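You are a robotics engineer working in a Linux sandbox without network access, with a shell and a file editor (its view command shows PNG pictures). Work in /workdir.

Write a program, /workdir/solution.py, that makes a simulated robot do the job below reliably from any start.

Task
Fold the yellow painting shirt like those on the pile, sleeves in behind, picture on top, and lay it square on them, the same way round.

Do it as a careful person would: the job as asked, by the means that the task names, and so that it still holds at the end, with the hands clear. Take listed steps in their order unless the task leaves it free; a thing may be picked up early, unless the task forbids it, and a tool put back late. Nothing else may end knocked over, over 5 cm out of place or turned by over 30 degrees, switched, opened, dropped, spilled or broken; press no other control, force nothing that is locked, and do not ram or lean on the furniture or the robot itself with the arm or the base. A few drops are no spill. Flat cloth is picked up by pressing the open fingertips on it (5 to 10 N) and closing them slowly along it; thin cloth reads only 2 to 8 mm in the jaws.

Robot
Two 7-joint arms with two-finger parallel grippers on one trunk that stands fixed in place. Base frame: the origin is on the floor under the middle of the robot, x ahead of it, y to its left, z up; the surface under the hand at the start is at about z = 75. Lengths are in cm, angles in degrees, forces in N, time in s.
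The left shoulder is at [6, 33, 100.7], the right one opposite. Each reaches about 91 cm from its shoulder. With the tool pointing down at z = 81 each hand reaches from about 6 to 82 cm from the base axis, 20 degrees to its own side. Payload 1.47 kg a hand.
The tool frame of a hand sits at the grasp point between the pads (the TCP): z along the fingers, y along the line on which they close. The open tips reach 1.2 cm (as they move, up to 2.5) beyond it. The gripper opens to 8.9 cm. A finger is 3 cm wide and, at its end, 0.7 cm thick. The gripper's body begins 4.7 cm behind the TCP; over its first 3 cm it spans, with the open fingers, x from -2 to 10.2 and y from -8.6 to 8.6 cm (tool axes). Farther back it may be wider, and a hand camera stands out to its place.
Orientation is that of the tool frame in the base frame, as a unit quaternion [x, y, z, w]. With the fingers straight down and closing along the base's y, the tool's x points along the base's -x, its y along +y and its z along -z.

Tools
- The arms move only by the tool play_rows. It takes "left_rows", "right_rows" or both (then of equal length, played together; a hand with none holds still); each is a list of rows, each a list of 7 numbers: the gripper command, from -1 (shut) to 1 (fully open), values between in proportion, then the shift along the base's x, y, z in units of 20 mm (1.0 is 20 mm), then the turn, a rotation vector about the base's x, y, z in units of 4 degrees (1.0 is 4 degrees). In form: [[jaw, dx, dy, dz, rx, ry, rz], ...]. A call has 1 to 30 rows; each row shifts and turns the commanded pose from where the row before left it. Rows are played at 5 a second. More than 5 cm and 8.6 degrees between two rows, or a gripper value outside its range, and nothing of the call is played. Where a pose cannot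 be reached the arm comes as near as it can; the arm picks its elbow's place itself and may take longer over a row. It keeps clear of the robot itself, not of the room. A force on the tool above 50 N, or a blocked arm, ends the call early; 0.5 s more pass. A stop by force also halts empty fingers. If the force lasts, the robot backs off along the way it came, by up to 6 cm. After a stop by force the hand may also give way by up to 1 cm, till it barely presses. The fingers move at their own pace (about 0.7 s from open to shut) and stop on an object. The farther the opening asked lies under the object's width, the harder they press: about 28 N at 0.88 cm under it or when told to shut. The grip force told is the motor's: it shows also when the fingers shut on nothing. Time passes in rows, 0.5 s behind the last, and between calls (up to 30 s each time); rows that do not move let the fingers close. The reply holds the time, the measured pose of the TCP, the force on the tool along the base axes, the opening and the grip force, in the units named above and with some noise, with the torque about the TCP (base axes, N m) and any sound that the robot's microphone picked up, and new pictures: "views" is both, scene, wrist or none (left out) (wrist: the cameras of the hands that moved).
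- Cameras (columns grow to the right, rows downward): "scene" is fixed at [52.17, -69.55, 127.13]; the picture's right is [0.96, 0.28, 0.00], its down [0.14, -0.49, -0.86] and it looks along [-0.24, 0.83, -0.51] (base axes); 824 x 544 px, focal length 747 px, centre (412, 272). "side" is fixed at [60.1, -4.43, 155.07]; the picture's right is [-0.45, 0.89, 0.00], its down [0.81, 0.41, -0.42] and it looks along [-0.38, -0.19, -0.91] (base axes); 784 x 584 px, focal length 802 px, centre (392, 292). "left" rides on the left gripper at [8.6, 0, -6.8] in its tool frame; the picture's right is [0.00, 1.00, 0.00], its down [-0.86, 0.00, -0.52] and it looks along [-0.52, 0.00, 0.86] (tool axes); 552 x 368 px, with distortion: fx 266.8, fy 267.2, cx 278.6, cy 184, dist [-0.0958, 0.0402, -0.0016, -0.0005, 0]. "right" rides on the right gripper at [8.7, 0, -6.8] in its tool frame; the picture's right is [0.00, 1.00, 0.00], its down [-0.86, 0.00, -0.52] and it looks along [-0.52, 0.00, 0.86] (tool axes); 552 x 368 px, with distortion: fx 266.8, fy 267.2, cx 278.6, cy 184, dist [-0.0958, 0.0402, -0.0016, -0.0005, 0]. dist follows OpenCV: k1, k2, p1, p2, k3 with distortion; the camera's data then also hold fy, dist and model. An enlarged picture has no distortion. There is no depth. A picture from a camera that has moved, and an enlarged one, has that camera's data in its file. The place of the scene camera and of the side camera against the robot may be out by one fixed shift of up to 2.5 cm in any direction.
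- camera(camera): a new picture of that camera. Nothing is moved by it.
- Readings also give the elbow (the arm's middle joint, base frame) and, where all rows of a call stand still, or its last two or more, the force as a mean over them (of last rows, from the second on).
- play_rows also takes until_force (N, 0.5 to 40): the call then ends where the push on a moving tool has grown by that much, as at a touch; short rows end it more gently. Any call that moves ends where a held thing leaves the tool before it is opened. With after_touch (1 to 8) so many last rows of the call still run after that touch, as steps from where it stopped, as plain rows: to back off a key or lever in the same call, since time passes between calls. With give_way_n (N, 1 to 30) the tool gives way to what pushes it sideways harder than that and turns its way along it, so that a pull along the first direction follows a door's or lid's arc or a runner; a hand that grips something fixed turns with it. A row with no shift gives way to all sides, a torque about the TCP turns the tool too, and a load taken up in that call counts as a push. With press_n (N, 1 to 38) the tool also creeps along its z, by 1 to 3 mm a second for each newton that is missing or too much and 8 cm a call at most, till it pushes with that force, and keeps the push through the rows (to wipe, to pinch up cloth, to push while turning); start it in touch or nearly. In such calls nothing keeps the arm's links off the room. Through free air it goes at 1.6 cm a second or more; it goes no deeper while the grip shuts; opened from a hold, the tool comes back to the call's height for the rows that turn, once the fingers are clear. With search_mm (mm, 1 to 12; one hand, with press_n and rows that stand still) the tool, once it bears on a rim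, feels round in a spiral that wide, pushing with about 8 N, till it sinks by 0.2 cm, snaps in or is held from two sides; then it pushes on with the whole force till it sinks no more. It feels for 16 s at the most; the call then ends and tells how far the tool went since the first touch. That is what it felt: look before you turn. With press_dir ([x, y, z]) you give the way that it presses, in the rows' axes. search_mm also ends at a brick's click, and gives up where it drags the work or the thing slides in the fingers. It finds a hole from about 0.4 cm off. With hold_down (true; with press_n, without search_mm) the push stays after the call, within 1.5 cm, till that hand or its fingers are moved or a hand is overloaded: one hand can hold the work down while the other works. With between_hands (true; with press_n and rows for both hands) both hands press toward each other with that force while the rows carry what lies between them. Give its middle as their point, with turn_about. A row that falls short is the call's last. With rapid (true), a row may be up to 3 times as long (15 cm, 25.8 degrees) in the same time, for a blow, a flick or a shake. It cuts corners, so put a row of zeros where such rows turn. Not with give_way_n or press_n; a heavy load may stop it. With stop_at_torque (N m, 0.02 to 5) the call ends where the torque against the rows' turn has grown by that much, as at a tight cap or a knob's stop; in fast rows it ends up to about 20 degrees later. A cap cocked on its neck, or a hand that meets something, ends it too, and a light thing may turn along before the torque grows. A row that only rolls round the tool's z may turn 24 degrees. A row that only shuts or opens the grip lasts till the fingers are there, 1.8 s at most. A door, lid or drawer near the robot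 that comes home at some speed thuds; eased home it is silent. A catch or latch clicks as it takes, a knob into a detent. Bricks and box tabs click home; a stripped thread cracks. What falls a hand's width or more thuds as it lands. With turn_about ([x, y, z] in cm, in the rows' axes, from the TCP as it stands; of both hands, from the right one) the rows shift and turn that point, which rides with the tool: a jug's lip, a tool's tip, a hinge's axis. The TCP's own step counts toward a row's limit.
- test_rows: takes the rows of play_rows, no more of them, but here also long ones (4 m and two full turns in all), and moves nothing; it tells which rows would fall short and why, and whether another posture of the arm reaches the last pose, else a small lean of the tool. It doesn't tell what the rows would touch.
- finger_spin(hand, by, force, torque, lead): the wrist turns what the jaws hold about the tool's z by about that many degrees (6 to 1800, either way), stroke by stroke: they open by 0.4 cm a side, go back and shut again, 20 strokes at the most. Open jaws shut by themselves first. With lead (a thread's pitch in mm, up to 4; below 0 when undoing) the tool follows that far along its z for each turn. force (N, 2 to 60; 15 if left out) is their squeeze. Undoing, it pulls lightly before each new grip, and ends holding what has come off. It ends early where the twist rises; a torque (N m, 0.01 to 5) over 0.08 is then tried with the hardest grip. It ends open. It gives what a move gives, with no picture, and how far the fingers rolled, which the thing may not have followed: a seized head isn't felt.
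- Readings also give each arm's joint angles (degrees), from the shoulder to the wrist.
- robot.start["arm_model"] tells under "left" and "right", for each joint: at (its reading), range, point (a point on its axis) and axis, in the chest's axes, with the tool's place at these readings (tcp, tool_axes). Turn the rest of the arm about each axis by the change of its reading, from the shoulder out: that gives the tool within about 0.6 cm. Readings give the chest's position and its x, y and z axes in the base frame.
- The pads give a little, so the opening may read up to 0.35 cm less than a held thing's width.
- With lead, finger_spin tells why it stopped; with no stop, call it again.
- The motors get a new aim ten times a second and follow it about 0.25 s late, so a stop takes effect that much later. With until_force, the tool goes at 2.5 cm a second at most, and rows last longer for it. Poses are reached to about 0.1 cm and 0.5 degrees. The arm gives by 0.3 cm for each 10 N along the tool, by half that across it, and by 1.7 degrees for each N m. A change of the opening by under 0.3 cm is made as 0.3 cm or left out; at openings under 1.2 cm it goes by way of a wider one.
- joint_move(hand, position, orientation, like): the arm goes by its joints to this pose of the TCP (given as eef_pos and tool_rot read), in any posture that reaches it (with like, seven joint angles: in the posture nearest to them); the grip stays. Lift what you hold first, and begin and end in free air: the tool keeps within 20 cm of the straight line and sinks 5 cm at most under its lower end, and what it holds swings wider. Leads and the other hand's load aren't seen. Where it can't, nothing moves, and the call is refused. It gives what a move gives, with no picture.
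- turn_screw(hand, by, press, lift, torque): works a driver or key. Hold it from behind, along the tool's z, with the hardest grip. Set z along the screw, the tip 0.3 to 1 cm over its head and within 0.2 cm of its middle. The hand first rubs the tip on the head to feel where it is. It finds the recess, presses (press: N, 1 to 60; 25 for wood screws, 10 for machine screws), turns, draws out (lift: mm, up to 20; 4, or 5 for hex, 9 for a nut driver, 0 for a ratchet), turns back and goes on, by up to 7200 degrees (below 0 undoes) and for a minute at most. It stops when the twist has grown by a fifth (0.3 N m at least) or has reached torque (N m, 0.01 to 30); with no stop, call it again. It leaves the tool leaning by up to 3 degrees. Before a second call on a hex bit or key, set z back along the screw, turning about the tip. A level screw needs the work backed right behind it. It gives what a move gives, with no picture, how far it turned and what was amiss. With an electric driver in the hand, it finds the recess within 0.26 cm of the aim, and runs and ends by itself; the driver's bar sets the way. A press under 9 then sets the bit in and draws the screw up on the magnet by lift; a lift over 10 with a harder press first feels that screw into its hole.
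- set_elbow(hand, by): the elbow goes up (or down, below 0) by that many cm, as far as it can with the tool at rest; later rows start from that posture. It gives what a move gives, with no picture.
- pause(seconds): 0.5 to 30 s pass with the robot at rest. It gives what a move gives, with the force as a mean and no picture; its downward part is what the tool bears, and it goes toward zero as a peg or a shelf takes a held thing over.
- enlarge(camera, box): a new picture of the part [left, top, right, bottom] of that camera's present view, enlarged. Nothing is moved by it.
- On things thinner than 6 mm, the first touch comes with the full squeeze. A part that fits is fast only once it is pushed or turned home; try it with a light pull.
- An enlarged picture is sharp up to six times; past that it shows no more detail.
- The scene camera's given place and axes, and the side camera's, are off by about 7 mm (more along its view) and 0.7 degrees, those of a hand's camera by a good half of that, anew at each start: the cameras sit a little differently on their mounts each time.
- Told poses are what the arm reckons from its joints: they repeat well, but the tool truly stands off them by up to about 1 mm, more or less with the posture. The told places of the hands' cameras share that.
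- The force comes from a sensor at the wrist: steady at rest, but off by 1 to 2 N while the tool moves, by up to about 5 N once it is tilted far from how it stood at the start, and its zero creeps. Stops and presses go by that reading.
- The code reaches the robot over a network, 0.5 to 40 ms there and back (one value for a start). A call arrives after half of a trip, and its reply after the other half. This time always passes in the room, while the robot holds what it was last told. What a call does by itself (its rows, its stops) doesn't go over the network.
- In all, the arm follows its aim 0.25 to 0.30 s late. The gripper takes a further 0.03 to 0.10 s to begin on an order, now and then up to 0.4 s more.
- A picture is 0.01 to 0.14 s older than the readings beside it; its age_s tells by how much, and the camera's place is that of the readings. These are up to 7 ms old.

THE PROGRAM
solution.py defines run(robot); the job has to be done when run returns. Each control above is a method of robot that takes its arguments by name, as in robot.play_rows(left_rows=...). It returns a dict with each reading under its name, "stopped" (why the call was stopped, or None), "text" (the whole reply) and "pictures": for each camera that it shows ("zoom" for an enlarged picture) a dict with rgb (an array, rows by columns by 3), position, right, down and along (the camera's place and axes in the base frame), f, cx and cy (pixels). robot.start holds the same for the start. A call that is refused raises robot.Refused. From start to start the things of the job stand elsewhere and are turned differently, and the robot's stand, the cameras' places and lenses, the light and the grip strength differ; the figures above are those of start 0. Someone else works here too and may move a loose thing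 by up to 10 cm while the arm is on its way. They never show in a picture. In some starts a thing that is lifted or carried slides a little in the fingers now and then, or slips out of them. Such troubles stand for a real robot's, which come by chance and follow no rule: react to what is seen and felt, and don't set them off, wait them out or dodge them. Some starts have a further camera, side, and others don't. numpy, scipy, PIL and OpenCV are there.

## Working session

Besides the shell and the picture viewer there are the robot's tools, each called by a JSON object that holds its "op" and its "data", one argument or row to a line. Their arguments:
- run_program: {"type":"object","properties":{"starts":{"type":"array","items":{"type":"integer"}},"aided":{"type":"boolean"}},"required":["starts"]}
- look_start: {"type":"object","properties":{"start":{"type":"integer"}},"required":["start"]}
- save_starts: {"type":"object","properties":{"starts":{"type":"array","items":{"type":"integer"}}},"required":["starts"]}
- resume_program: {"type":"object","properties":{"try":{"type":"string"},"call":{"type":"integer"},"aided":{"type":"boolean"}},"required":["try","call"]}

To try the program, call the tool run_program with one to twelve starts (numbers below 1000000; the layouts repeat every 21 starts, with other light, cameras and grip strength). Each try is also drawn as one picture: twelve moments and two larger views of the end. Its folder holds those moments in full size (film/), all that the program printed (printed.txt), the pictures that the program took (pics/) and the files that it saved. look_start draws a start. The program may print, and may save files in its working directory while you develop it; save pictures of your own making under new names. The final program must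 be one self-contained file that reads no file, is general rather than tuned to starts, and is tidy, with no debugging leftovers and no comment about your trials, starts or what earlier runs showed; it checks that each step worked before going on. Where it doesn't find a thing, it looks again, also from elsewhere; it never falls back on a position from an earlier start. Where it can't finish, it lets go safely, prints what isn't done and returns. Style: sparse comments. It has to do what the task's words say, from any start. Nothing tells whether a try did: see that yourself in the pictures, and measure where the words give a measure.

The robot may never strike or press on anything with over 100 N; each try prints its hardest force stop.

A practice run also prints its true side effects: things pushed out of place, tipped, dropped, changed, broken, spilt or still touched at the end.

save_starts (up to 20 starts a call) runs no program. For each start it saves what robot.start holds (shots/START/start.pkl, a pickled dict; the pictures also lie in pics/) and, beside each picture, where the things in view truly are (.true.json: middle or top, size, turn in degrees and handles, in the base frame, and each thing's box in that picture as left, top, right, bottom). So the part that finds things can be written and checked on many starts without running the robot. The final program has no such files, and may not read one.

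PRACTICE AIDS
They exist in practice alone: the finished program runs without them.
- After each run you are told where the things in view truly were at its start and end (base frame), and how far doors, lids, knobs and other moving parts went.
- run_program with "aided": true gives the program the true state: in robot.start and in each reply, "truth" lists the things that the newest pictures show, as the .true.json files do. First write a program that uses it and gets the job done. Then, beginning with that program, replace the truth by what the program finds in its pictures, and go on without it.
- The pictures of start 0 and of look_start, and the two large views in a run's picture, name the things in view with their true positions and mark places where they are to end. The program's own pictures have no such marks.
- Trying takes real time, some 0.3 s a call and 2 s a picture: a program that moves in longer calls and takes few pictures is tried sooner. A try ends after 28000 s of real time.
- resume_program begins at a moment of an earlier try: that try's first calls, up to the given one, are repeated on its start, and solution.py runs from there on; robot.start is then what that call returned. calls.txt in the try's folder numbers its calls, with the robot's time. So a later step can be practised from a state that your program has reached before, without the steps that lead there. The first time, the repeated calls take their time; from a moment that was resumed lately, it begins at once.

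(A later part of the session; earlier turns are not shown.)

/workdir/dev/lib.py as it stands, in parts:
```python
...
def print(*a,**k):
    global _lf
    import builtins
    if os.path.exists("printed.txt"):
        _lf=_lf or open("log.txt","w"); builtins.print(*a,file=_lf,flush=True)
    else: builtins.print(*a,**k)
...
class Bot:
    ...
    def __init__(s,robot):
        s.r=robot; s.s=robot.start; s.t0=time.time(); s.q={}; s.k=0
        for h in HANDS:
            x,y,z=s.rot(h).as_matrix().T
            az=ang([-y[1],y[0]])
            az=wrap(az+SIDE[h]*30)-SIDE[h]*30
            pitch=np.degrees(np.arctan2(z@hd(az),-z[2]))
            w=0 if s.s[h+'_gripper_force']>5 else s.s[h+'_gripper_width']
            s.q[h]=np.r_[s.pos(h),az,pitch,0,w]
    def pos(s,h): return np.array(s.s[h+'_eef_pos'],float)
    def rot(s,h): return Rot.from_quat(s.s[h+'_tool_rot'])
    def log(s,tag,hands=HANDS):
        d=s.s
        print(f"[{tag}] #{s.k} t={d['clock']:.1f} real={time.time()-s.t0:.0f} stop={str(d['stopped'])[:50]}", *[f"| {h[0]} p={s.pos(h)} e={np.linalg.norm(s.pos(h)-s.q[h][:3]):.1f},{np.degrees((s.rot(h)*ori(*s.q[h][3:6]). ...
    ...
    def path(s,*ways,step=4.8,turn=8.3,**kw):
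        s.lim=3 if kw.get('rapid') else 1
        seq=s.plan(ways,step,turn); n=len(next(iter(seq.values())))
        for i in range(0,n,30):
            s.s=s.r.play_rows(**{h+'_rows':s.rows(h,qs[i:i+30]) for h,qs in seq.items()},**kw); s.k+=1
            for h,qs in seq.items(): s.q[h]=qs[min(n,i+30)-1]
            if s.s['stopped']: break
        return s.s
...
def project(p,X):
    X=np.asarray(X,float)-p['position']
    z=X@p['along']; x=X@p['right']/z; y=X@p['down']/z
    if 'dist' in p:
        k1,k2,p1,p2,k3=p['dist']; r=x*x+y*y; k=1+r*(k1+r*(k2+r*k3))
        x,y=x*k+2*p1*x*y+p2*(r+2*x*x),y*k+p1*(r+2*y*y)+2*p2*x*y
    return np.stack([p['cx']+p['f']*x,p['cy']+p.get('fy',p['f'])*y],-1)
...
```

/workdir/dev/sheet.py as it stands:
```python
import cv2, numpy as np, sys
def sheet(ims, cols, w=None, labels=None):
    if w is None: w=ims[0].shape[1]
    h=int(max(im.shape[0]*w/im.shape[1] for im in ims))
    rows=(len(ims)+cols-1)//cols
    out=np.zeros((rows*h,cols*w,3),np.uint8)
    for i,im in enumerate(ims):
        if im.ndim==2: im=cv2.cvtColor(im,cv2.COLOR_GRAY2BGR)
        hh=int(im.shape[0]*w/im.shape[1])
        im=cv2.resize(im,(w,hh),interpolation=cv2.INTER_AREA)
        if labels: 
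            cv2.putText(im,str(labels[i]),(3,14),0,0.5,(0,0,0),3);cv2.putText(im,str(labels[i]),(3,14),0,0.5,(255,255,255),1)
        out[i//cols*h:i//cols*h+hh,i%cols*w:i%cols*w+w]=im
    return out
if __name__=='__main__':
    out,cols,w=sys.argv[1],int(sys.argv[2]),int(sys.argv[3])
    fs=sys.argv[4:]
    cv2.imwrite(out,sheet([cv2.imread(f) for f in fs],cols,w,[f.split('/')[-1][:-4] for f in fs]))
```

```bash
cd /workdir; cat > dev/grid.py <<'E'
import sys,glob,os; sys.path.insert(0,'/workdir/dev')
from sheet import *
# grid.py run width names... [@starts]
run,w=sys.argv[1],int(sys.argv[2]); names=[a for a in sys.argv[3:] if a[0]!='@']; sel=[a[1:] for a in sys.argv[3:] if a[0]=='@']
ims=[];L=[]
ds=sorted(glob.glob(f'/workdir/runs/{run}_*'),key=lambda d:int(d.split('start')[-1].split('_')[0]))
for d in ds:
    s=d.split('start')[-1]
    if sel and s not in sel: continue
    for n in names:
        f=sorted(glob.glob(f'{d}/{n}.jpg')+glob.glob(f'{d}/{n}.png'))
        ims.append(cv2.imread(f[-1]) if f else np.zeros((20,40,3),np.uint8)); L.append(s+' '+(os.path.basename(f[-1])[:-4] if f else n))
cols=len(names)*max(1,1700//(w*len(names)))
cv2.imwrite('/workdir/pics/a.png',sheet(ims,cols,w,L))
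E
python3 dev/grid.py 006 240 r1_v1 r1_v2 r1_v3 r2_v1 r2_v2 r2_v3 top; cut -c1-210 runs/006_start7/log.txt; for s in 15 9 6 20 1; do echo $s; grep -E '^(est|tri|L|\[laid)' runs/006_start$s/log.txt | cut -c1-60 | tr '\n' ' '; done; head -5 runs/006_start15/log.txt
```

```text
{'left': array([  41.83,   19.75,  107.03, -180.  ,    0.  ,    0.  ,    8.89]), 'right': array([ 41.16, -21.18, 103.07, 179.89,  -0.11,   0.  ,   8.89])}
[view] #1 t=4.5 real=4 stop=None | l p=[ 48.13   4.68 114.67] e=0.1,0 F=[-0.3 -0.2  0. ] w=8.89 J=[ 23 -17  10 117   1  49   3] | r p=[ 40.04 -40.03 109.92] e=0.1,0 F=[ 0.3 -0.6 -0.3] w=8.89 J=[ 28 -49 -39 133 
   truth heap {'own_corners': [[53.2, 2.1, 75.1], [50.0, 7.9, 75.1], [47.9, 11.6, 75.5], [57.9, -4.8, 75.1]], 'neck': [51.8, 14.3, 75.1], 'lies_open': 0.24}
tip [40.52  4.68 76.  ] [-0.98  0.18  0.  ]
[above] #3 t=8.1 real=12 stop=None | l p=[42.54  4.32 77.78] e=0.1,0 F=[-0.4  0.7  3.3] w=5.03 J=[ 23  18  15 130  -8  33  33] | r p=[ 39.68 -23.06 104.99] e=0.1,0 F=[0.6 1.5 0.2] w=8.89 J=[  59 -103 -100  161 
[shut] #4 t=14.8 real=70 stop=None | l p=[42.66  4.24 78.03] e=0.3,0 F=[-0.2 -0.5  6.3] w=0.82 J=[ 23  18  15 130  -8  33  33] | r p=[ 39.67 -23.07 104.99] e=0.0,0 F=[0.4 1.5 0.3] w=8.89 J=[  59 -103 -100  161 
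[hang] #5 t=18.5 real=101 stop=None | l p=[ 47.87   8.12 141.71] e=0.3,0 F=[-0.6 -0.2 -0.3] w=0.66 J=[ 36 -28  -6 106  13  33 -17] | r p=[ 39.67 -23.06 104.99] e=0.1,0 F=[0.3 1.5 0.4] w=8.89 J=[  59 -103 -100  
   truth r1_v1 {'own_corners': [[55.8, 11.6, 135.9], [51.8, 10.6, 137.2], [61.1, -0.5, 114.8], [54.1, 9.1, 108.6]], 'neck': [55.2, 2.1, 109.5], 'lies_open': 0.1}
est1 [ 56.62   5.79 107.55]
[pre] #7 t=19.9 real=110 stop=None | l p=[ 47.92   8.11 141.68] e=0.3,1 F=[-0.1 -0.6 -0.7] w=0.66 J=[ 36 -28  -6 106  13  33 -17] | r p=[ 49.16  -7.19 108.56] e=0.0,0 F=[0.6 0.6 0.1] w=8.89 J=[110 -84 -72 155  
   truth r1_v2 {'own_corners': [[55.5, 11.6, 135.6], [51.7, 10.5, 137.1], [61.1, 0.7, 114.3], [53.1, 9.3, 108.4]], 'neck': [54.3, 1.8, 109.3], 'lies_open': 0.1}
est2 [ 57.56   7.14 101.28]
tri [ 52.72  -1.48 107.99] 0.17447753735885504 len 33.718278207256716
[grasp] #9 t=32.1 real=189 stop=None | l p=[ 47.93   8.1  141.66] e=0.4,1 F=[ 0.2 -0.5 -0.6] w=0.66 J=[ 36 -28  -6 106  13  33 -17] | r p=[ 52.72  -1.43 109.49] e=0.0,0 F=[0.4 0.7 0.1] w=0.27 J=[126 -82 -74 144
   truth r1_v3 {'own_corners': [[55.6, 11.7, 135.7], [51.7, 10.6, 137.1], [61.2, 0.6, 114.3], [54.1, 9.9, 108.6]], 'neck': [55.7, 3.2, 109.5], 'lies_open': 0.09}
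[hang2] #11 t=36.1 real=221 stop=None | l p=[ 39.54  23.05 105.05] e=0.1,0 F=[ 0.  -0.6  0.4] w=8.89 J=[  58 -105 -101  161   12   37 -106] | r p=[ 47.96  -7.99 141.95] e=0.1,0 F=[ 0.6  0.1 -0.8] w=0.27 J=[ 27 
   truth r2_v1 {'own_corners': [[45.8, -6.5, 102.4], [44.1, -1.0, 99.4], [55.8, -4.2, 115.5], [44.8, -9.5, 125.3]], 'neck': [50.6, -8.0, 140.1], 'lies_open': 0.12}
est1 [48.26 -7.91 94.89]
[pre] #13 t=37.7 real=231 stop=None | l p=[40.81  5.13 95.89] e=0.1,0 F=[ 0.1 -0.8  0.4] w=8.89 J=[ 110 -105 -100  170    3  -42 -110] | r p=[ 47.94  -7.98 141.94] e=0.1,0 F=[ 0.4  0.5 -1.1] w=0.27 J=[ 27 -27  
   truth r2_v2 {'own_corners': [[46.1, -5.7, 102.3], [44.2, -0.7, 99.5], [55.9, -3.7, 115.5], [45.1, -9.1, 125.1]], 'neck': [50.6, -8.0, 140.1], 'lies_open': 0.12}
est2 [51.64 -5.94 93.43]
tri [45.69  1.18 98.16] 0.10885484719531345 len 43.78549491860572
[grasp] #15 t=50.3 real=294 stop=None | l p=[45.69  1.19 99.69] e=0.0,1 F=[-0.1 -0.1  0.5] w=0.27 J=[ 125  -98  -88  158    8  -44 -103] | r p=[ 47.96  -7.99 141.99] e=0.0,0 F=[ 0.6  0.1 -1. ] w=0.27 J=[ 27 -27
   truth r2_v3 {'own_corners': [[46.5, -6.5, 102.4], [46.1, 0.4, 99.7], [55.9, -3.9, 115.6], [45.3, -9.3, 125.2]], 'neck': [50.6, -8.0, 140.2], 'lies_open': 0.11}
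L 43.30511401670707
[spread] #17 t=53.9 real=321 stop=None | l p=[ 56.48  29.59 112.02] e=0.1,0 F=[ 0.5 -0.1 -0.6] w=0.27 J=[ 48   6 -62  93  35  87 -96] | r p=[ 56.51 -13.84 112.01] e=0.0,0 F=[ 0.1  0.1 -0.2] w=0.27 J=[ 35   2 -2
   truth sp_scene {'own_corners': [[52.0, 19.9, 84.7], [56.5, 29.1, 111.3], [62.1, 6.4, 88.8], [53.5, -6.4, 91.9]], 'neck': [57.4, -11.3, 107.2], 'lies_open': 0.22}
   truth sp_side {'own_corners': [[51.9, 19.9, 84.7], [56.5, 29.1, 111.3], [62.0, 6.4, 88.8], [53.5, -6.5, 91.9]], 'neck': [57.4, -11.3, 107.2], 'lies_open': 0.23}
[laid] #20 t=61.0 real=345 stop=None | l p=[ 48.13   9.74 124.72] e=0.0,0 F=[ 0.  -0.2  0.1] w=8.89 J=[ 15 -18  10 101   6  66  -6] | r p=[ 35.03 -44.96 115.01] e=0.1,1 F=[ 0.3 -0.1 -0.1] w=5.97 J=[ -4 -48 -22 
   truth top {'own_corners': [[49.7, 21.5, 75.2], [36.0, 29.1, 76.4], [60.0, 5.7, 75.1], [53.0, -8.1, 75.1]], 'neck': [41.0, -11.2, 77.1], 'lies_open': 0.51}
15
9
est1 [ 54.51   6.34 113.08] est2 [ 49.28   7.8  105.64] tri [ 48.69  -1.84 112.7 ] 2.0216014115597463 len 29.0709208 est1 [ 56.87  -5.59 105.84] est2 [ 47.2   -8.03 109.14] tri [ 47.73   8.66 110.64] 3.5406957608616834 len 31.3517646 L 34.175325894569035 [laid] #20 t=42.6 real=278 stop=None | l p=[ 45.65   9.96 12 6
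est1 [ 55.85   5.91 106.38] est2 [ 59.69   6.39 100.73] tri [ 52.64  -2.01 107.29] 0.6146971604260674 len 34.3731289 est1 [46.11 -8.64 90.43] 20
est1 [ 52.78   6.75 107.16] est2 [ 51.15   7.08 106.46] tri [ 51.48   5.8  107.11] 0.8659423909200202 len 34.5571328 est1 [ 48.41  -7.9  123.84] est2 [ 37.86 -13.85  82.98] tri [ 41.04   5.02 119.47] 3.649261167873665 len 22.44678428 L 25.620441057874068 [laid] #20 t=51.8 real=324 stop=None | l p=[ 42.55  11.58 12 1
est1 [ 49.9    7.66 115.43] est2 [ 49.24   7.57 113.79] tri [ 48.75   5.67 114.98] 0.5150046291394058 len 26.5871948 est1 [ 51.97  -7.02 105.47] est2 [ 51.82  -6.79 105.83] tri [ 52.22  -7.58 105.42] 0.04532671151241991 len 36.516872 L 35.249787233400426 [laid] #20 t=61.1 real=433 stop=None | l p=[ 46.62  -1.17 12 {'left': array([  38.48,    7.25,  106.76, -180.  ,    0.  ,    0.  ,    8.89]), 'right': array([ 42.05, -19.4 , 102.31, 180.  ,  -0.11,   0.  ,   8.89])}
[view] #1 t=4.4 real=4 stop=None | l p=[ 52.61  -1.13 114.72] e=0.1,0 F=[-0.8  0.3  1.5] w=8.89 J=[ 33  -3   4 103  -5  50  10] | r p=[ 39.93 -39.92 109.89] e=0.2,0 F=[0.  2.4 0.3] w=8.89 J=[ 28 -49 -39 133  -4  70 -54]
   truth heap {'own_corners': [[57.8, -2.9, 75.1], [52.3, 0.9, 75.1], [48.9, 3.3, 75.5], [65.0, -7.1, 75.1]], 'neck': [51.2, 7.5, 75.1], 'lies_open': 0.24}
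tip [68.55 -8.12 76.  ] [ 0.93 -0.38  0.  ]
[above] #3 t=7.2 real=9 stop=None | l p=[65.99 -7.16 85.97] e=8.2,1 F=[-0.2  0.1 -0.2] w=5.04 J=[33 72  4 22 -3 85 12] | r p=[ 39.71 -23.07 105.07] e=0.1,0 F=[ 2.5  1.2 -1. ] w=8.89 J=[  59 -103 -100  161   17   37 -110]
```

View /workdir/pics/a.png

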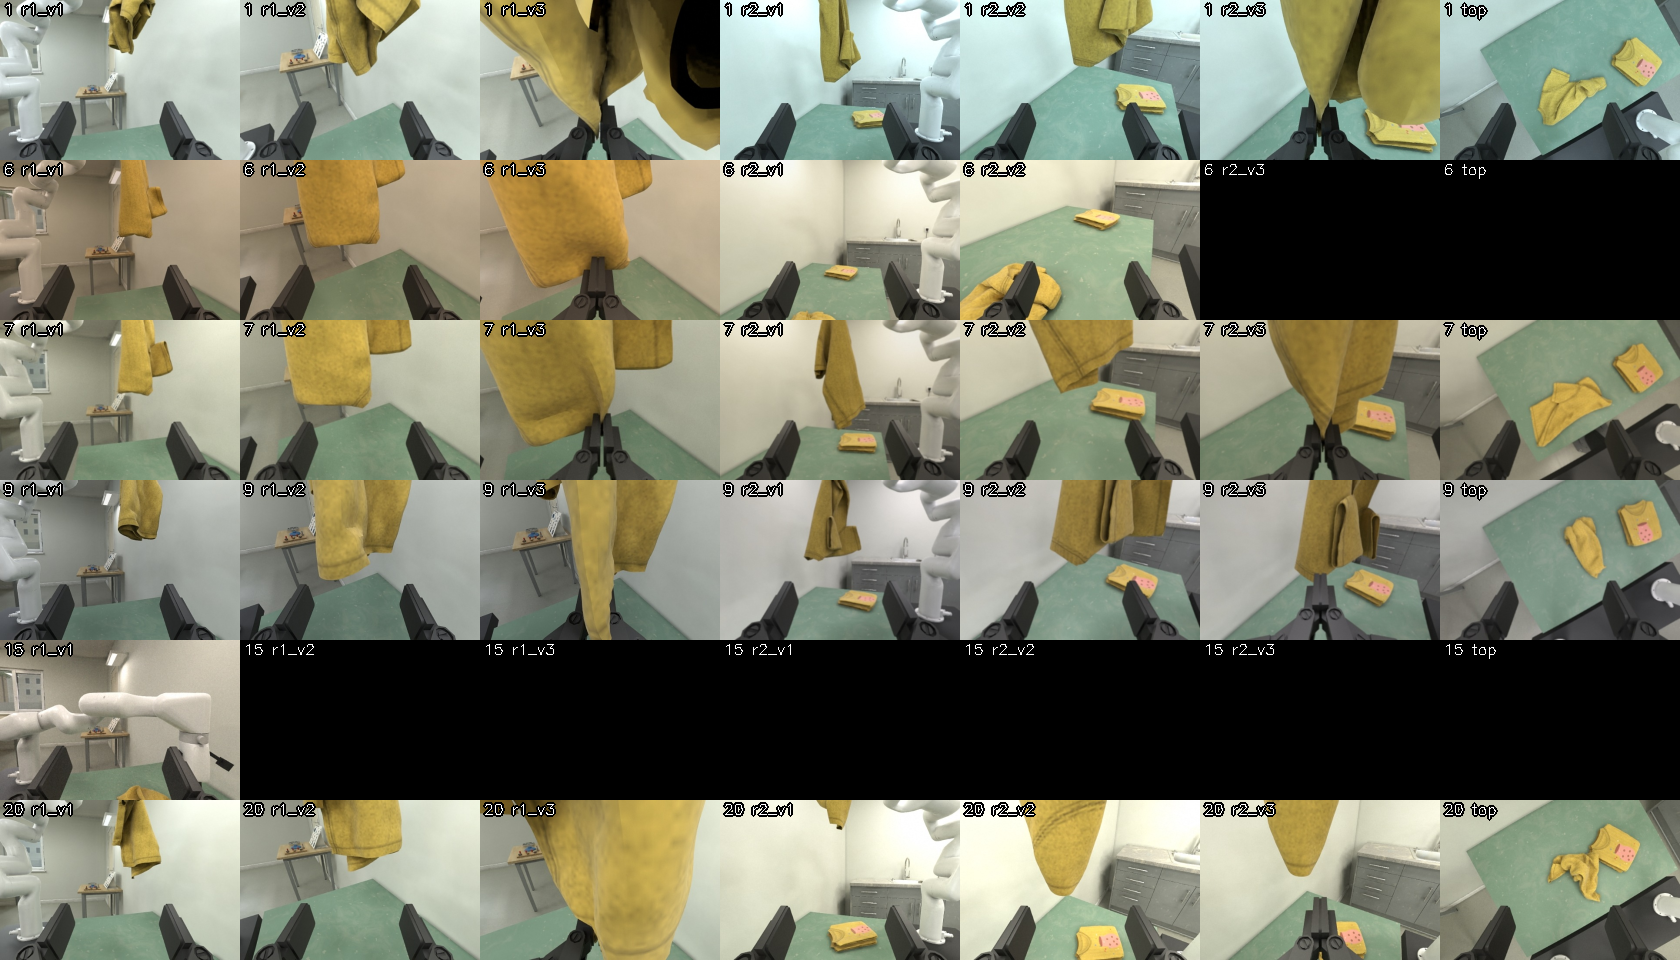

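```bash
cd /workdir; python3 - <<'E'
import sys; sys.path.insert(0,'dev')
from sheet import *
a=cv2.imread('runs/006_start7/top.jpg')[110:350,100:400]; b=cv2.imread('runs/006_start1/top.jpg')[100:340,160:460]
cv2.imwrite('pics/a.png',sheet([cv2.resize(x,None,fx=2.5,fy=2.5,interpolation=cv2.INTER_CUBIC) for x in(a,b)]+[cv2.imread('runs/006_start7/sp_scene.jpg'),cv2.imread('runs/006_start7/sp_side.jpg')],2,750))
E
cat runs/006_start7/calls.txt | tr '\n' ';'; echo;  cat runs/006_start9/calls.txt | tr '\n' ';'
```

```text
1 4.5 s play_rows;2 4.6 s camera;3 8.1 s play_rows;4 14.8 s play_rows;5 18.5 s play_rows;6 18.6 s camera;7 19.9 s play_rows;8 19.9 s camera;9 32.1 s play_rows;10 32.1 s camera;11 36.1 s play_rows;12 36.1 s camera;13 37.7 s play_rows;14 37.7 s camera;15 50.3 s play_rows;16 50.3 s camera;17 53.9 s play_rows;18 53.9 s camera;19 54.0 s camera;20 61.0 s play_rows;21 61.0 s camera;
1 4.5 s play_rows;2 4.5 s camera;3 8.0 s play_rows;4 10.8 s play_rows;5 14.5 s play_rows;6 14.5 s camera;7 16.0 s play_rows;8 16.0 s camera;9 24.4 s play_rows;10 24.4 s camera;11 28.3 s play_rows;12 28.3 s camera;13 29.7 s play_rows;14 29.7 s camera;15 33.6 s play_rows;16 33.6 s camera;17 36.2 s play_rows;18 36.2 s camera;19 36.2 s camera;20 42.6 s play_rows;21 42.6 s camera;
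```

View /workdir/pics/a.png

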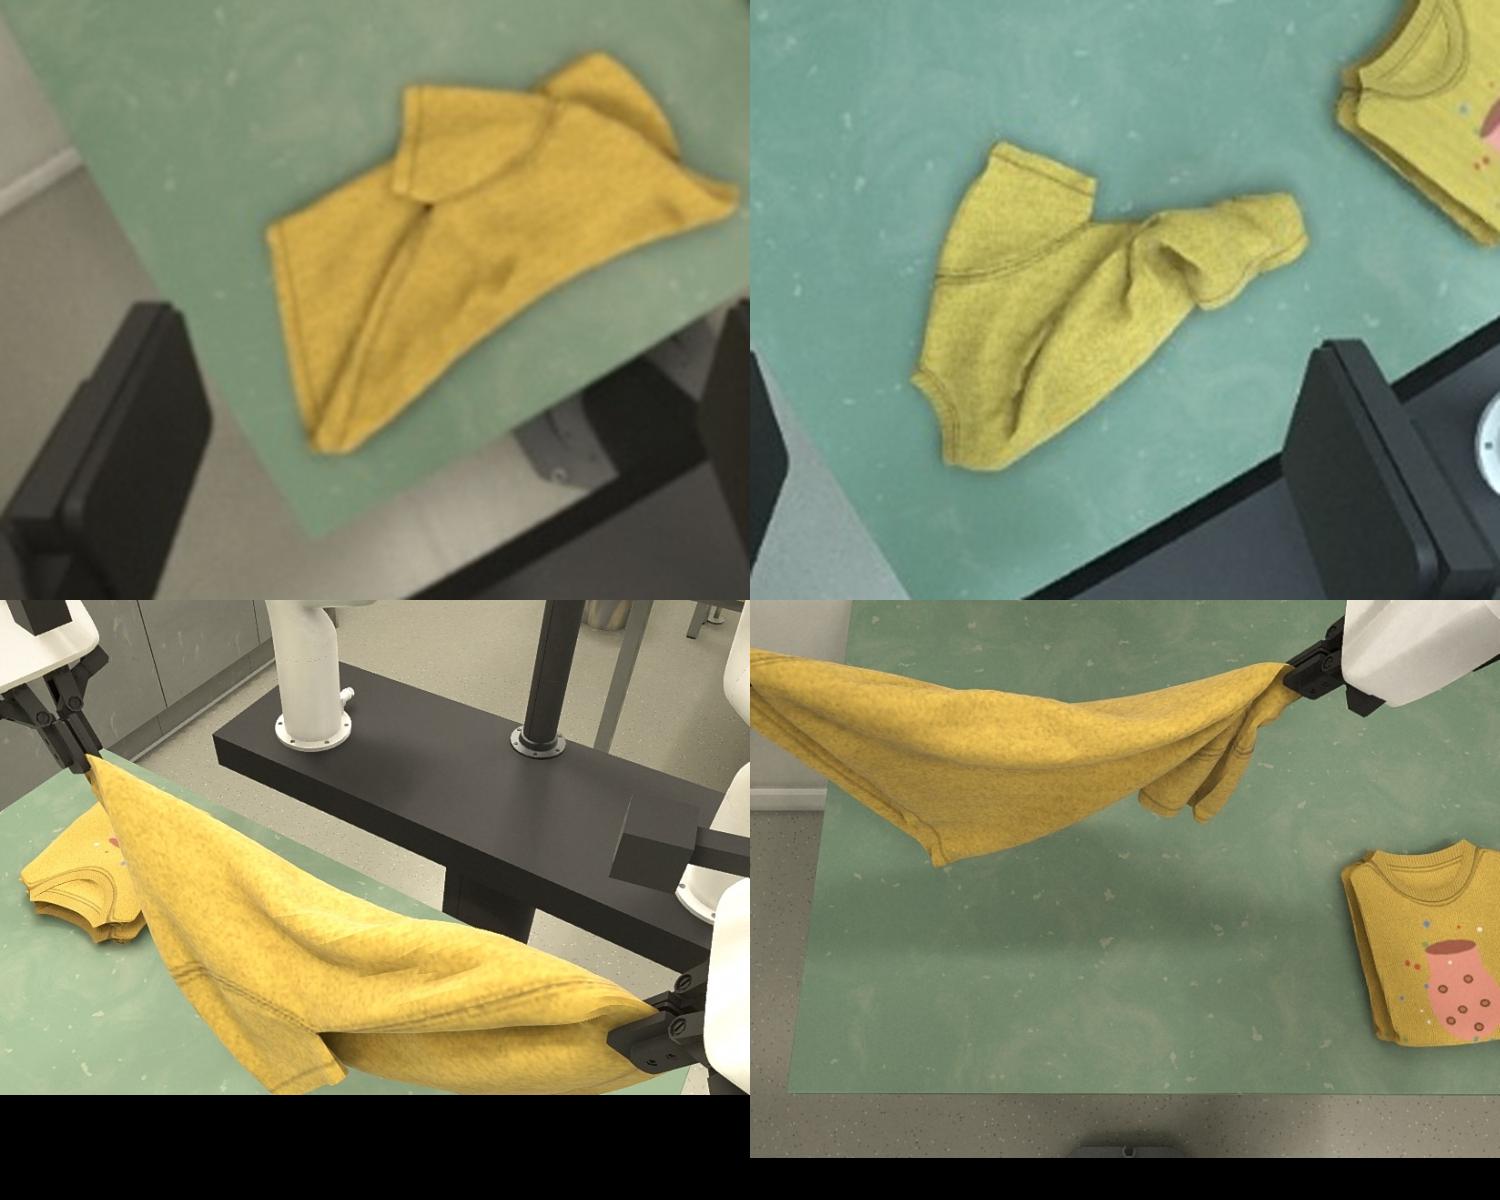

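```bash
cd /workdir; cat > dev/col.py <<'E'
import sys; sys.path.insert(0,'dev')
from lib import *
import json
rows=[]
for s in range(40):
    d=pickle.load(open(f'shots/{s}/start.pkl','rb'))
    for c in ['left','right']:
        p=d['pictures'][c]; f=np.log(cv2.GaussianBlur(p['rgb'].astype(np.float32),(0,0),1)+4)
        a=f[...,0]-f[...,1]; b=f[...,1]-f[...,2]; v=f[...,1]
        g=(a<np.percentile(a,15))&(v>4)
        ta,tb=np.median(a[g]),np.median(b[g])
        y=(b-tb>.45)&(a-ta>.2); pk=(a-ta>.55)&(b-tb<.25)&(v>4.4)
        fl=(np.abs(a-ta-.25)<.15)&(b-tb<.1)&(v>4.5)
        q=lambda m,x:np.percentile(x[m],[2,50,98]) if m.sum()>50 else np.zeros(3)*np.nan
        rows.append(np.r_[ta,tb,q(y,a-ta),q(y,b-tb),q(pk,a-ta),q(pk,b-tb),q(fl,a-ta),q(fl,b-tb)])
rows=np.array(rows)
for i,n in enumerate('ta tb ya ya ya yb yb yb pa pa pa pb pb pb fa fa fa fb fb fb'.split()): print(n,np.nanpercentile(rows[:,i],[0,10,50,90,100]))
E
python3 dev/col.py
```

```text
ta [-0.31 -0.23 -0.18 -0.15 -0.06]
tb [0.09 0.12 0.17 0.21 0.27]
ya [0.28 0.32 0.33 0.34 0.34]
ya [0.32 0.34 0.35 0.36 0.36]
ya [0.37 0.38 0.4  0.4  0.41]
yb [0.45 0.45 0.46 0.46 0.46]
yb [0.5  0.51 0.53 0.54 0.55]
yb [0.58 0.59 0.62 0.64 0.66]
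pa [0.55 0.55 0.55 0.56 0.56]
pa [0.55 0.56 0.57 0.59 0.68]
pa [0.57 0.62 0.65 0.68 0.69]
pb [-0.07 -0.07 -0.05 -0.02 -0.01]
pb [-0.06 -0.05 -0.04  0.04  0.05]
pb [0.06 0.11 0.13 0.18 0.22]
fa [0.11 0.12 0.14 0.16 0.17]
fa [0.15 0.17 0.18 0.19 0.19]
fa [0.17 0.18 0.19 0.2  0.21]
fb [-0.12 -0.11 -0.1  -0.09 -0.08]
fb [-0.1  -0.09 -0.08 -0.07 -0.06]
fb [-0.07 -0.06 -0.05 -0.04 -0.03]
```

```bash
cd /workdir; cp dev/lib.py dev/oldlib.py; cat > dev/core.py <<'E'
import cv2
import numpy as np
from scipy.spatial.transform import Rotation

HANDS = ("left", "right")
SIDE = {"left": 1, "right": -1}
OTHER = {"left": "right", "right": "left"}
SHOULDER = {h: np.array([6.0, 33.0 * SIDE[h], 100.7]) for h in HANDS}
WRIST_REACH = 62.5
FULL_OPEN = 8.9
TIP = 2.45
CAMERA_AT = np.array([8.65, 0.0, -6.8])
CAMERA_TILT = 31.1
TABLE = 75.0
CELL = 0.2


class Trouble(Exception):
    pass


def unit(v):
    v = np.asarray(v, float)
    return v / max(np.linalg.norm(v), 1e-9)


def heading(deg):
    return np.array([np.cos(np.radians(deg)), np.sin(np.radians(deg))])


def bearing(v):
    return float(np.degrees(np.arctan2(v[1], v[0])))


def wrap(deg, period=360):
    return (deg + period / 2) % period - period / 2


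def left_of(v):
    return np.array([-v[1], v[0]])


def dist(a, b):
    return float(np.linalg.norm(np.subtract(a, b)))


# ---------------------------------------------------------------- arms
# A pose is [x, y, z, az, tx, ty, opening]: az is the bearing of the hand's camera side,
# (tx, ty) the lean in degrees by which the fingertips swing away from straight down.

def orientation(az, tx=0.0, ty=0.0):
    return Rotation.from_rotvec([ty, -tx, 0], degrees=True) * Rotation.from_euler("ZX", [az, 180], degrees=True)


def finger_axis(lean):
    size = np.radians(np.linalg.norm(lean))
    return np.r_[unit(lean) * np.sin(size), -np.cos(size)]


def outward(hand, p):
    return bearing(np.asarray(p)[:2] - SHOULDER[hand][:2])


def stretch_of(hand, p, lean):
    """Distance from shoulder to wrist for a tool pose."""
    z = finger_axis(lean)
    arm = np.asarray(p) - SHOULDER[hand] - 24.7 * z
    return float(np.linalg.norm(arm - 7.6 * unit(arm - z * (arm @ z))))


def within_reach(hand, pose):
    """The pose, leant outward as far as the arm needs to get there."""
    pose = pose.copy()
    step = heading(outward(hand, pose))
    while stretch_of(hand, pose[:3], pose[4:6]) > WRIST_REACH and np.linalg.norm(pose[4:6]) < 85:
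        if stretch_of(hand, pose[:3], pose[4:6] + step) > stretch_of(hand, pose[:3], pose[4:6]):
            break
        pose[4:6] += step
    return pose


def reachable(hand, p):
    pose = within_reach(hand, np.r_[p, 0, 0, 0, 0.0])
    return stretch_of(hand, pose[:3], pose[4:6]) <= WRIST_REACH


class Arms:
    FIELDS = {"p": slice(0, 3), "xy": slice(0, 2), "z": 2, "az": 3, "lean": slice(4, 6), "w": 6}

    def __init__(self, robot):
        self.robot = robot
        self.reply = robot.start
        self.pose = {}
        for h in HANDS:
            z = self.rotation(h).as_matrix()[:, 2]
            lean = unit(z[:2]) * np.degrees(np.arccos(np.clip(-z[2], -1, 1)))
            upright = Rotation.from_rotvec([-lean[1], lean[0], 0], degrees=True) * self.rotation(h)
            az = wrap(bearing(upright.as_matrix()[:, 0]) + 30 * SIDE[h]) - 30 * SIDE[h]
            opening = 0.0 if self.reply[h + "_gripper_force"] > 5 else self.opening(h)
            self.pose[h] = np.r_[self.position(h), az, lean, opening]

    def position(self, hand):
        return np.array(self.reply[hand + "_eef_pos"], float)

    def rotation(self, hand):
        return Rotation.from_quat(self.reply[hand + "_tool_rot"])

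    def opening(self, hand):
        return self.reply[hand + "_gripper_width"]

    def force(self, hand):
        return np.array(self.reply[hand + "_force"], float)

    def _sample(self, ways, speed):
        hands = [h for h in HANDS if any(h in way for way in ways)]
        now = {h: np.r_[self.position(h), self.pose[h][3:]] for h in hands}
        track = {h: [] for h in hands}
        for way in ways:
            goal = {h: now[h].copy() for h in hands}
            for h in hands:
                for key, value in way.get(h, {}).items():
                    if key == "by":
                        goal[h][:3] += value
                    else:
                        goal[h][self.FIELDS[key]] = value
            count = way.get("rows", 1)
            if "rows" not in way:
                for h in hands:
                    change = within_reach(h, goal[h]) - within_reach(h, now[h])
                    shift = np.linalg.norm(change[:3]) / (way.get("speed", speed) / 5)
                    count = max(count, int(np.ceil(max(shift, np.linalg.norm(change[3:6]) / 8))))
            for h in hands:
                track[h] += [within_reach(h, now[h] + (goal[h] - now[h]) * (i + 1) / count) for i in range(count)]
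            now = goal
        return track

    def _rows(self, hand, poses, scale):
        p, turn = self.position(hand), self.rotation(hand)
        rows = []
        for pose in poses:
            shift = pose[:3] - p
            shift *= min(1, scale * 4.95 / max(1e-6, np.linalg.norm(shift)))
            spin = (orientation(*pose[3:6]) * turn.inv()).as_rotvec(degrees=True)
            spin *= min(1, scale * 8.55 / max(1e-6, np.linalg.norm(spin)))
            jaw = np.clip(2 * pose[6] / FULL_OPEN - 1, -1, 1)
            rows.append([float(v) for v in (jaw, *shift / 2, *spin / 4)])
            p, turn = p + shift, Rotation.from_rotvec(spin, degrees=True) * turn
        return rows

    def move(self, *ways, speed=24.0, **options):
        """Plays waypoints {hand: {field: value}}; tells whether all were played."""
        track = self._sample(ways, speed)
        count = len(next(iter(track.values())))
        for first in range(0, count, 30):
            part = {h: poses[first:first + 30] for h, poses in track.items()}
            rows = {h + "_rows": self._rows(h, poses, 3 if options.get("rapid") else 1) for h, poses in part.items()}
            self.reply = self.robot.play_rows(**rows, **options)
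            for h, poses in part.items():
                self.pose[h] = poses[-1]
            if self.reply["stopped"]:
                return False
        return True

    def picture(self, camera, box=None):
        if box is None:
            return self.robot.camera(camera=camera)["pictures"][camera]
        return self.robot.enlarge(camera=camera, box=[int(v) for v in box])["pictures"]["zoom"]


def both(**fields):
    return {h: dict(fields) for h in HANDS}


def parked(hand):
    return dict(xy=SHOULDER[hand][:2] + [27, 12 * SIDE[hand]], z=TABLE + 38, az=24 * SIDE[hand], lean=(0, 0))


def pinch_pose(hand, spot, az, height=None, facing=None):
    """Pose that sets both fingertips on a spot, turned and leant as little as reach allows."""
    height = TABLE if height is None else height
    out = outward(hand, spot)
    facing = out if facing is None else out + np.clip(wrap(facing - out), -25, 25)
    options = []
    for turn in range(-90, 91, 10):
        a = facing + wrap(az + turn - facing, 180)
        options += [(abs(turn) + 0.8 * lean, a, lean) for lean in range(0, 46, 5)]
    for _, a, size in sorted(options):
        lean = heading(a) * size * (1 if abs(a - out) < 90 else -1)
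        z = finger_axis(lean)
        heel = -np.r_[unit(lean) * np.cos(np.radians(size)), np.sin(np.radians(size))] * 1.5
        p = np.r_[spot, height] - TIP * z - np.r_[heel[:2] * min(1, size / 40), heel[2]]
        if max(stretch_of(hand, p + [0, 0, up], lean) for up in (0, 3)) <= WRIST_REACH:
            return dict(p=p, az=a, lean=lean)
    return None


# ---------------------------------------------------------------- cameras

def project(pic, points):
    ray = np.asarray(points, float) - pic["position"]
    depth = np.maximum(ray @ pic["along"], 1e-3)
    x, y = np.clip(ray @ pic["right"] / depth, -1.6, 1.6), np.clip(ray @ pic["down"] / depth, -1.6, 1.6)
    if "dist" in pic:
        k1, k2, p1, p2, k3 = pic["dist"]
        r = x * x + y * y
        k = 1 + r * (k1 + r * (k2 + r * k3))
        x, y = x * k + 2 * p1 * x * y + p2 * (r + 2 * x * x), y * k + p1 * (r + 2 * y * y) + 2 * p2 * x * y
    return np.stack([pic["cx"] + pic["f"] * x, pic["cy"] + pic.get("fy", pic["f"]) * y], -1)


def colour_ratios(rgb):
    log = np.log(cv2.GaussianBlur(rgb.astype(np.float32), (0, 0), 0.8) + 4)
    return log[..., 0] - log[..., 1], log[..., 1] - log[..., 2], log[..., 1]


def disc(cm):
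    size = 2 * int(round(cm / CELL)) + 1
    return cv2.getStructuringElement(cv2.MORPH_ELLIPSE, (size, size))


class View:
    """A picture redrawn as a map of a level plane; rows run along x, columns along y."""

    def __init__(self, pic, centre, height, half=45.0):
        self.pic, self.height = pic, height
        self.origin = np.asarray(centre, float)[:2] - half
        steps = np.arange(int(2 * half / CELL)) * CELL
        x, y = np.meshgrid(steps + self.origin[0], steps + self.origin[1], indexing="ij")
        self.xy = np.stack([x, y], -1)
        uv = project(pic, np.dstack([x, y, np.full_like(x, height)])).astype(np.float32)
        red, yellow, light = colour_ratios(pic["rgb"])
        lit = light > np.percentile(light, 60) - 0.85
        top = lit & (red < np.percentile(red[lit], 15))
        red, yellow = red - np.median(red[top]), yellow - np.median(yellow[top])
        layers = np.dstack([red, yellow, light, lit]).astype(np.float32)
        red, yellow, self.light, lit = np.moveaxis(cv2.remap(layers, uv[..., 0], uv[..., 1], cv2.INTER_LINEAR), -1, 0)
        self.rgb = cv2.remap(pic["rgb"], uv[..., 0], uv[..., 1], cv2.INTER_CUBIC)
        self.cloth = (red + 0.4 * yellow > 0.33) & ((lit > 0.9) | (yellow > 0.4))
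        self.seen = (lit > 0.9) | self.cloth
        self.pink = self.cloth & (red > 0.4) & (yellow < 0.2)
        self.table = self.seen & (red - 0.4 * yellow < 0.1) & ~self.cloth

    def cells(self, points):
        return (np.asarray(points) - self.origin)[..., ::-1] / CELL

    def fill(self, polygon):
        mask = np.zeros(self.cloth.shape, np.uint8)
        cv2.fillPoly(mask, [np.round(self.cells(polygon) * 16).astype(np.int32)], 1, shift=4)
        return mask

    def sample(self, layer, points):
        at = self.cells(points).astype(np.float32)
        flat = at.reshape(-1, at.shape[-2], 2)
        return cv2.remap(layer.astype(np.float32), flat[..., 0], flat[..., 1], cv2.INTER_LINEAR).reshape(at.shape[:-1])

    def outlines(self, mask, least=60.0):
        """Anticlockwise outlines of a mask's patches, largest first."""
        mask = cv2.morphologyEx(mask.astype(np.uint8), cv2.MORPH_OPEN, disc(0.4))
        found = cv2.findContours(mask, cv2.RETR_EXTERNAL, cv2.CHAIN_APPROX_NONE)[0]
        found = [c[:, 0, ::-1] * CELL + self.origin for c in found if cv2.contourArea(c) * CELL ** 2 > least]
        return sorted((c if signed_area(c) > 0 else c[::-1] for c in found), key=signed_area, reverse=True)

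    def whole(self, outline):
        rim = cv2.dilate(self.fill(outline), disc(1.2)) > cv2.dilate(self.fill(outline), disc(0.6))
        return np.count_nonzero(rim & ~self.seen) * CELL ** 2 < 1.5


def signed_area(polygon):
    x, y = np.asarray(polygon).T
    return float(x @ np.roll(y, -1) - y @ np.roll(x, -1)) / 2


def centroid(polygon):
    m = cv2.moments(np.asarray(polygon, np.float32))
    return np.array([m["m10"], m["m01"]]) / m["m00"]


def depth_in(polygon, point):
    return cv2.pointPolygonTest(np.asarray(polygon, np.float32), (float(point[0]), float(point[1])), True)


def hull(points):
    return cv2.convexHull(np.asarray(points, np.float32))[:, 0].astype(float)


def viewing_pose(hand, target, height, az=None):
    """Pose whose camera has the target in the part of its picture that the fingers leave free."""
    out = outward(hand, target)
    for back in np.arange(0, 45, 2.0):
        a = out if az is None else az
        eye = np.r_[target[:2] - back * heading(a), TABLE + height]
        lean = heading(a) * (CAMERA_TILT - 13 + np.degrees(np.arctan2(back, height)))
        p = eye - orientation(a, *lean).apply(CAMERA_AT)
        if stretch_of(hand, p, lean) < WRIST_REACH - 1:
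            break
    return dict(p=p, az=a, lean=lean, w=FULL_OPEN)
E
cat > dev/dbg.py <<'E'


# ---- development hooks
import builtins, os, pickle, time, sys
np.set_printoptions(precision=1, suppress=True, linewidth=200)
_lf = None
def log(*a):
    global _lf
    if not os.path.exists('printed.txt'): return builtins.print(*a)
    _lf = _lf or open('log.txt', 'w'); builtins.print(*a, file=_lf, flush=True)
def START():
    return int(os.getcwd().split('start')[-1].split('_')[0])
class Spy:
    def __init__(s, r):
        s.r = r; s.start = r.start; s.Refused = r.Refused; s.k = 0; s.truth = r.start.get('truth'); s.t0 = time.time(); s.clock = r.start['clock']; s.tag = ''
    def __getattr__(s, name):
        f = getattr(s.r, name)
        def g(**kw):
            d = f(**kw); s.k += 1
            fr = sys._getframe(1); names = []
            while fr and len(names) < 4:
                if fr.f_code.co_name not in ('move', 'picture', '<dictcomp>', '<listcomp>', '<module>'): names.append(fr.f_code.co_name)
                fr = fr.f_back
            if name in ('camera', 'enlarge'):
                p = d['pictures']['zoom' if name == 'enlarge' else kw['camera']]
                if d.get('truth'): s.truth = d['truth']
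                pickle.dump({'pic': {k: v for k, v in p.items() if k != 'rgb'}, 'truth': d.get('truth'), 'by': names}, open(f'p{s.k:03d}.pkl', 'wb'))
                cv2.imwrite(f'p{s.k:03d}.jpg', p['rgb'][..., ::-1], [1, 97, cv2.IMWRITE_JPEG_SAMPLING_FACTOR, cv2.IMWRITE_JPEG_SAMPLING_FACTOR_444])
                p['k'] = s.k
            elif 'clock' in d:
                hs = [h for h in HANDS if h + '_rows' in kw] or HANDS
                n = len(kw.get(hs[0] + '_rows', []))
                txt = ''
                for h in hs:
                    e = ''
                    if h + '_rows' in kw and hasattr(s, 'last'):
                        e = f" e={np.linalg.norm(np.array(s.last[h+'_eef_pos']) + 2*np.sum(kw[h+'_rows'],0)[1:4] - d[h+'_eef_pos']):.1f}"
                    txt += f" |{h[0]} {np.array(d[h+'_eef_pos'])}{e} F{np.array(d[h+'_force'])} w={d[h+'_gripper_width']} J{np.round(d[h+'_joint angles']).astype(int).tolist()}".replace(', ', ',')
                log(f"#{s.k} {names[0]} t={d['clock']:.1f}(+{d['clock']-s.clock:.1f},{n}r) R={time.time()-s.t0:.0f}{txt}", ('STOP ' + d['stopped'][:90]) if d['stopped'] else '')
                s.clock = d['clock']; s.last = d
            return d
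        return g
    def shirt(s):
        t = [x for x in (s.truth or []) if x['name'].startswith('yellow')]
        return t[0] if t else None
def draw(view, name, polys=(), pts=(), centre=None, half=32):
    im = np.ascontiguousarray(view.rgb[..., ::-1]).copy()
    cols = [(255, 0, 255), (255, 80, 0), (0, 0, 255), (255, 255, 255), (0, 0, 0)]
    for i, p in enumerate(polys): cv2.polylines(im, [np.round(view.cells(np.asarray(p)[:, :2]) * 16).astype(np.int32)], True, cols[i % 5], 1, cv2.LINE_AA, 4)
    for i, p in enumerate(pts): cv2.circle(im, tuple(np.round(view.cells(np.asarray(p)[:2])).astype(int).tolist()), 3, cols[i % 5], -1)
    c = view.cells(centre) if centre is not None else np.array(im.shape[:2]) / 2
    n = int(2 * half / CELL)
    im = cv2.getRectSubPix(im, (n, n), (float(c[0]), float(c[1])))[::-1, ::-1]
    if name: cv2.imwrite(name + '.jpg', im, [1, 92])
    return np.ascontiguousarray(im)
def loadpic(f):
    d = pickle.load(open(f + '.pkl', 'rb')); d['pic']['rgb'] = cv2.imread(f + '.jpg')[..., ::-1].copy(); return d
E
cat > dev/e3.py <<'E'

class Job:
    def __init__(self, robot):
        self.arms = Arms(robot); self.robot = robot; self.nv = 0
    def survey(self):
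        a = self.arms
        spots = {h: np.array([52.0, 28.0 * SIDE[h]]) for h in HANDS}
        a.move({h: viewing_pose(h, spots[h], 68) for h in HANDS})
        views = [View(a.picture(h), (55, 0), TABLE + 2, 90) for h in HANDS]
        pts = []; blobs = []
        for h in HANDS:
            v = View(views[HANDS.index(h)].pic, (55, 0), TABLE, 90)
            pts.append(v.outlines(cv2.morphologyEx((v.table).astype(np.uint8), cv2.MORPH_OPEN, disc(1.5)))[0])
        self.table = hull(np.vstack(pts))
        for v in views:
            for c in v.outlines(v.cloth):
                if depth_in(self.table, centroid(c)) > 0:
                    blobs.append((v.whole(c), np.count_nonzero(v.fill(c) & v.pink) * CELL ** 2, c))
        self.pile = max(blobs, key=lambda b: (b[1] > 10, b[0], b[1]))[2]
        heap = max([b for b in blobs if depth_in(self.pile, centroid(b[2])) < -2], key=lambda b: (b[0], signed_area(b[2])))[2]
        draw(views[1], 'survey', [self.table, self.pile, heap], half=90)
        self.near = np.min(self.table[:, 0]); self.left = self.table[:, 1].max(); self.right = self.pile[:, 1].max()
        log('table', self.near, self.left, self.right)
        self.where = centroid(heap)
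    def look(self, height=66, name=None):
        a = self.arms
        for _ in range(3):
            h = 'left' if self.where[1] > 0 else 'right'
            a.move({h: viewing_pose(h, self.where, height), OTHER[h]: parked(OTHER[h])})
            v = View(a.picture(h, [86, 0, 466, 253]), self.where, TABLE + 0.4)
            c = v.outlines(v.cloth & (cv2.dilate(v.fill(self.pile), disc(2)) == 0))[0]
            self.where = centroid(c)
            if v.whole(c): break
        self.view, self.outline = v, c
        t = self.robot.shirt(); self.nv += 1
        draw(v, name or f'v{self.nv:02d}', [], t['own_corners'] + [t['neck']] if t else [], self.where)
        log('LOOK', self.nv, 'call', self.robot.k, 'area', round(signed_area(c)), 'pink', round(v.pink[v.fill(c)>0].sum()*CELL**2), t and (t['lies_open'], t['own_corners'], t['neck']))
        return c
    def pinch(self, spots, w=4.0, height=None, press=7):
        a = self.arms
        poses = {h: pinch_pose(h, s, az, height, 90 * SIDE[h]) for h, (s, az) in spots.items()}
        log('pinch', poses)
        if any(p is None for p in poses.values()): raise Trouble('reach')
        a.move({h: dict(p, p=p['p'] + [0, 0, 9], w=w) for h, p in poses.items()}, {**{h: dict(p, p=p['p'] + [0, 0, 0.4]) for h, p in poses.items()}, 'speed': 14})
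        a.move({**{h: {} for h in poses}, 'rows': 3}, {**{h: dict(w=0, by=[0.1,0,0]) for h in poses}, 'rows': 7}, {**{h: {} for h in poses}, 'rows': 2}, press_n=press)
    def lay(self, hands, width=None, outwards=False):
        a = self.arms
        y = (self.left + self.right) / 2
        w0 = dist(a.position('left'), a.position('right'))
        def at(x, z, w, **k): return {h: dict(p=[x, y + SIDE[h] * w / 2, z], **k) for h in HANDS}
        end = self.near + 6
        x0 = min(end + 48, 72)
        up = at(min(x0, 60), TABLE + 46, w0 - 1, lean=(0, 0))
        for h in HANDS: up[h]['az'] = a.pose[h][3] + wrap(90 - bearing(a.position('left') - a.position('right')))
        for h in HANDS: up[h]['az'] = np.clip(up[h]['az'], outward(h, up[h]['p']) - 130, outward(h, up[h]['p']) + 130)
        a.move(both(by=[0, 0, 8]), up)
        if width is None:
            a.move(at(min(x0, 60), TABLE + 46, 54), speed=4, until_force=4)
            width = dist(a.position('left'), a.position('right')) - 1.0
        log('width', width)
        a.picture('side')
        a.move(at(x0, TABLE + 44, width), at(end + 4, TABLE + 5.5, width), at(end, TABLE + 3.8, width), {**both(w=5), 'rows': 1}, both(by=[-2, 0, 8]))
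        self.where = np.array([end + 18, y])
def tips(c):
    hl = cv2.approxPolyDP(hull(c).astype(np.float32), 1.2, True)[:, 0].astype(float)
    return hl if signed_area(hl) > 0 else hl[::-1]
def inset(c, p, d=1.6):
    near = c[np.linalg.norm(c - p, axis=1) < 4]
    return p + unit(near.mean(0) - p + 0.01 * unit(centroid(c) - p)) * d
def run(robot):
    robot = Spy(robot); j = Job(robot); j.survey()
    held = None
    for it in range(4):
        c = j.look(); t = robot.shirt(); A, B = np.array(t['own_corners'])[:2, :2]
        hl = tips(c); n = len(hl); width = None
        if t['lies_open'] > .9 and it > 0: break
        if it > 0 and max(depth_in(c, A), depth_in(c, B)) < 1.2 and dist(A, B) > 18:
            pair = [c[np.argmin(np.linalg.norm(c - q, axis=1))] for q in (A, B)]; log('by truth')
        elif held is None:
            pair = max(((p, q) for p in hl for q in hl), key=lambda e: abs((e[0] - e[1]) @ [0.3, 1]))
        else:
            edges = [(hl[i], hl[(i + 1) % n]) for i in range(n)]
            edges = [e for e in edges if max(e[0][0], e[1][0]) > j.near + 16 and all(reachable('left' if p[1] > 0 else 'right', np.r_[p, 80]) for p in e)]
            pair = max(edges, key=lambda e: dist(*e))
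        pair = sorted(pair, key=lambda p: -p[1])
        if abs(pair[0][1] - pair[1][1]) < abs(pair[0][0] - pair[1][0]) * .4:
            log('radial pair')
        az = bearing(pair[0] - pair[1])
        j.pinch({h: (inset(c, p), az) for h, p in zip(HANDS, pair)})
        j.lay(HANDS); held = True
    else: j.look()
E
cat dev/core.py dev/dbg.py dev/e3.py > solution.py; python3 -c "import solution"
```

```text
(no output)
```

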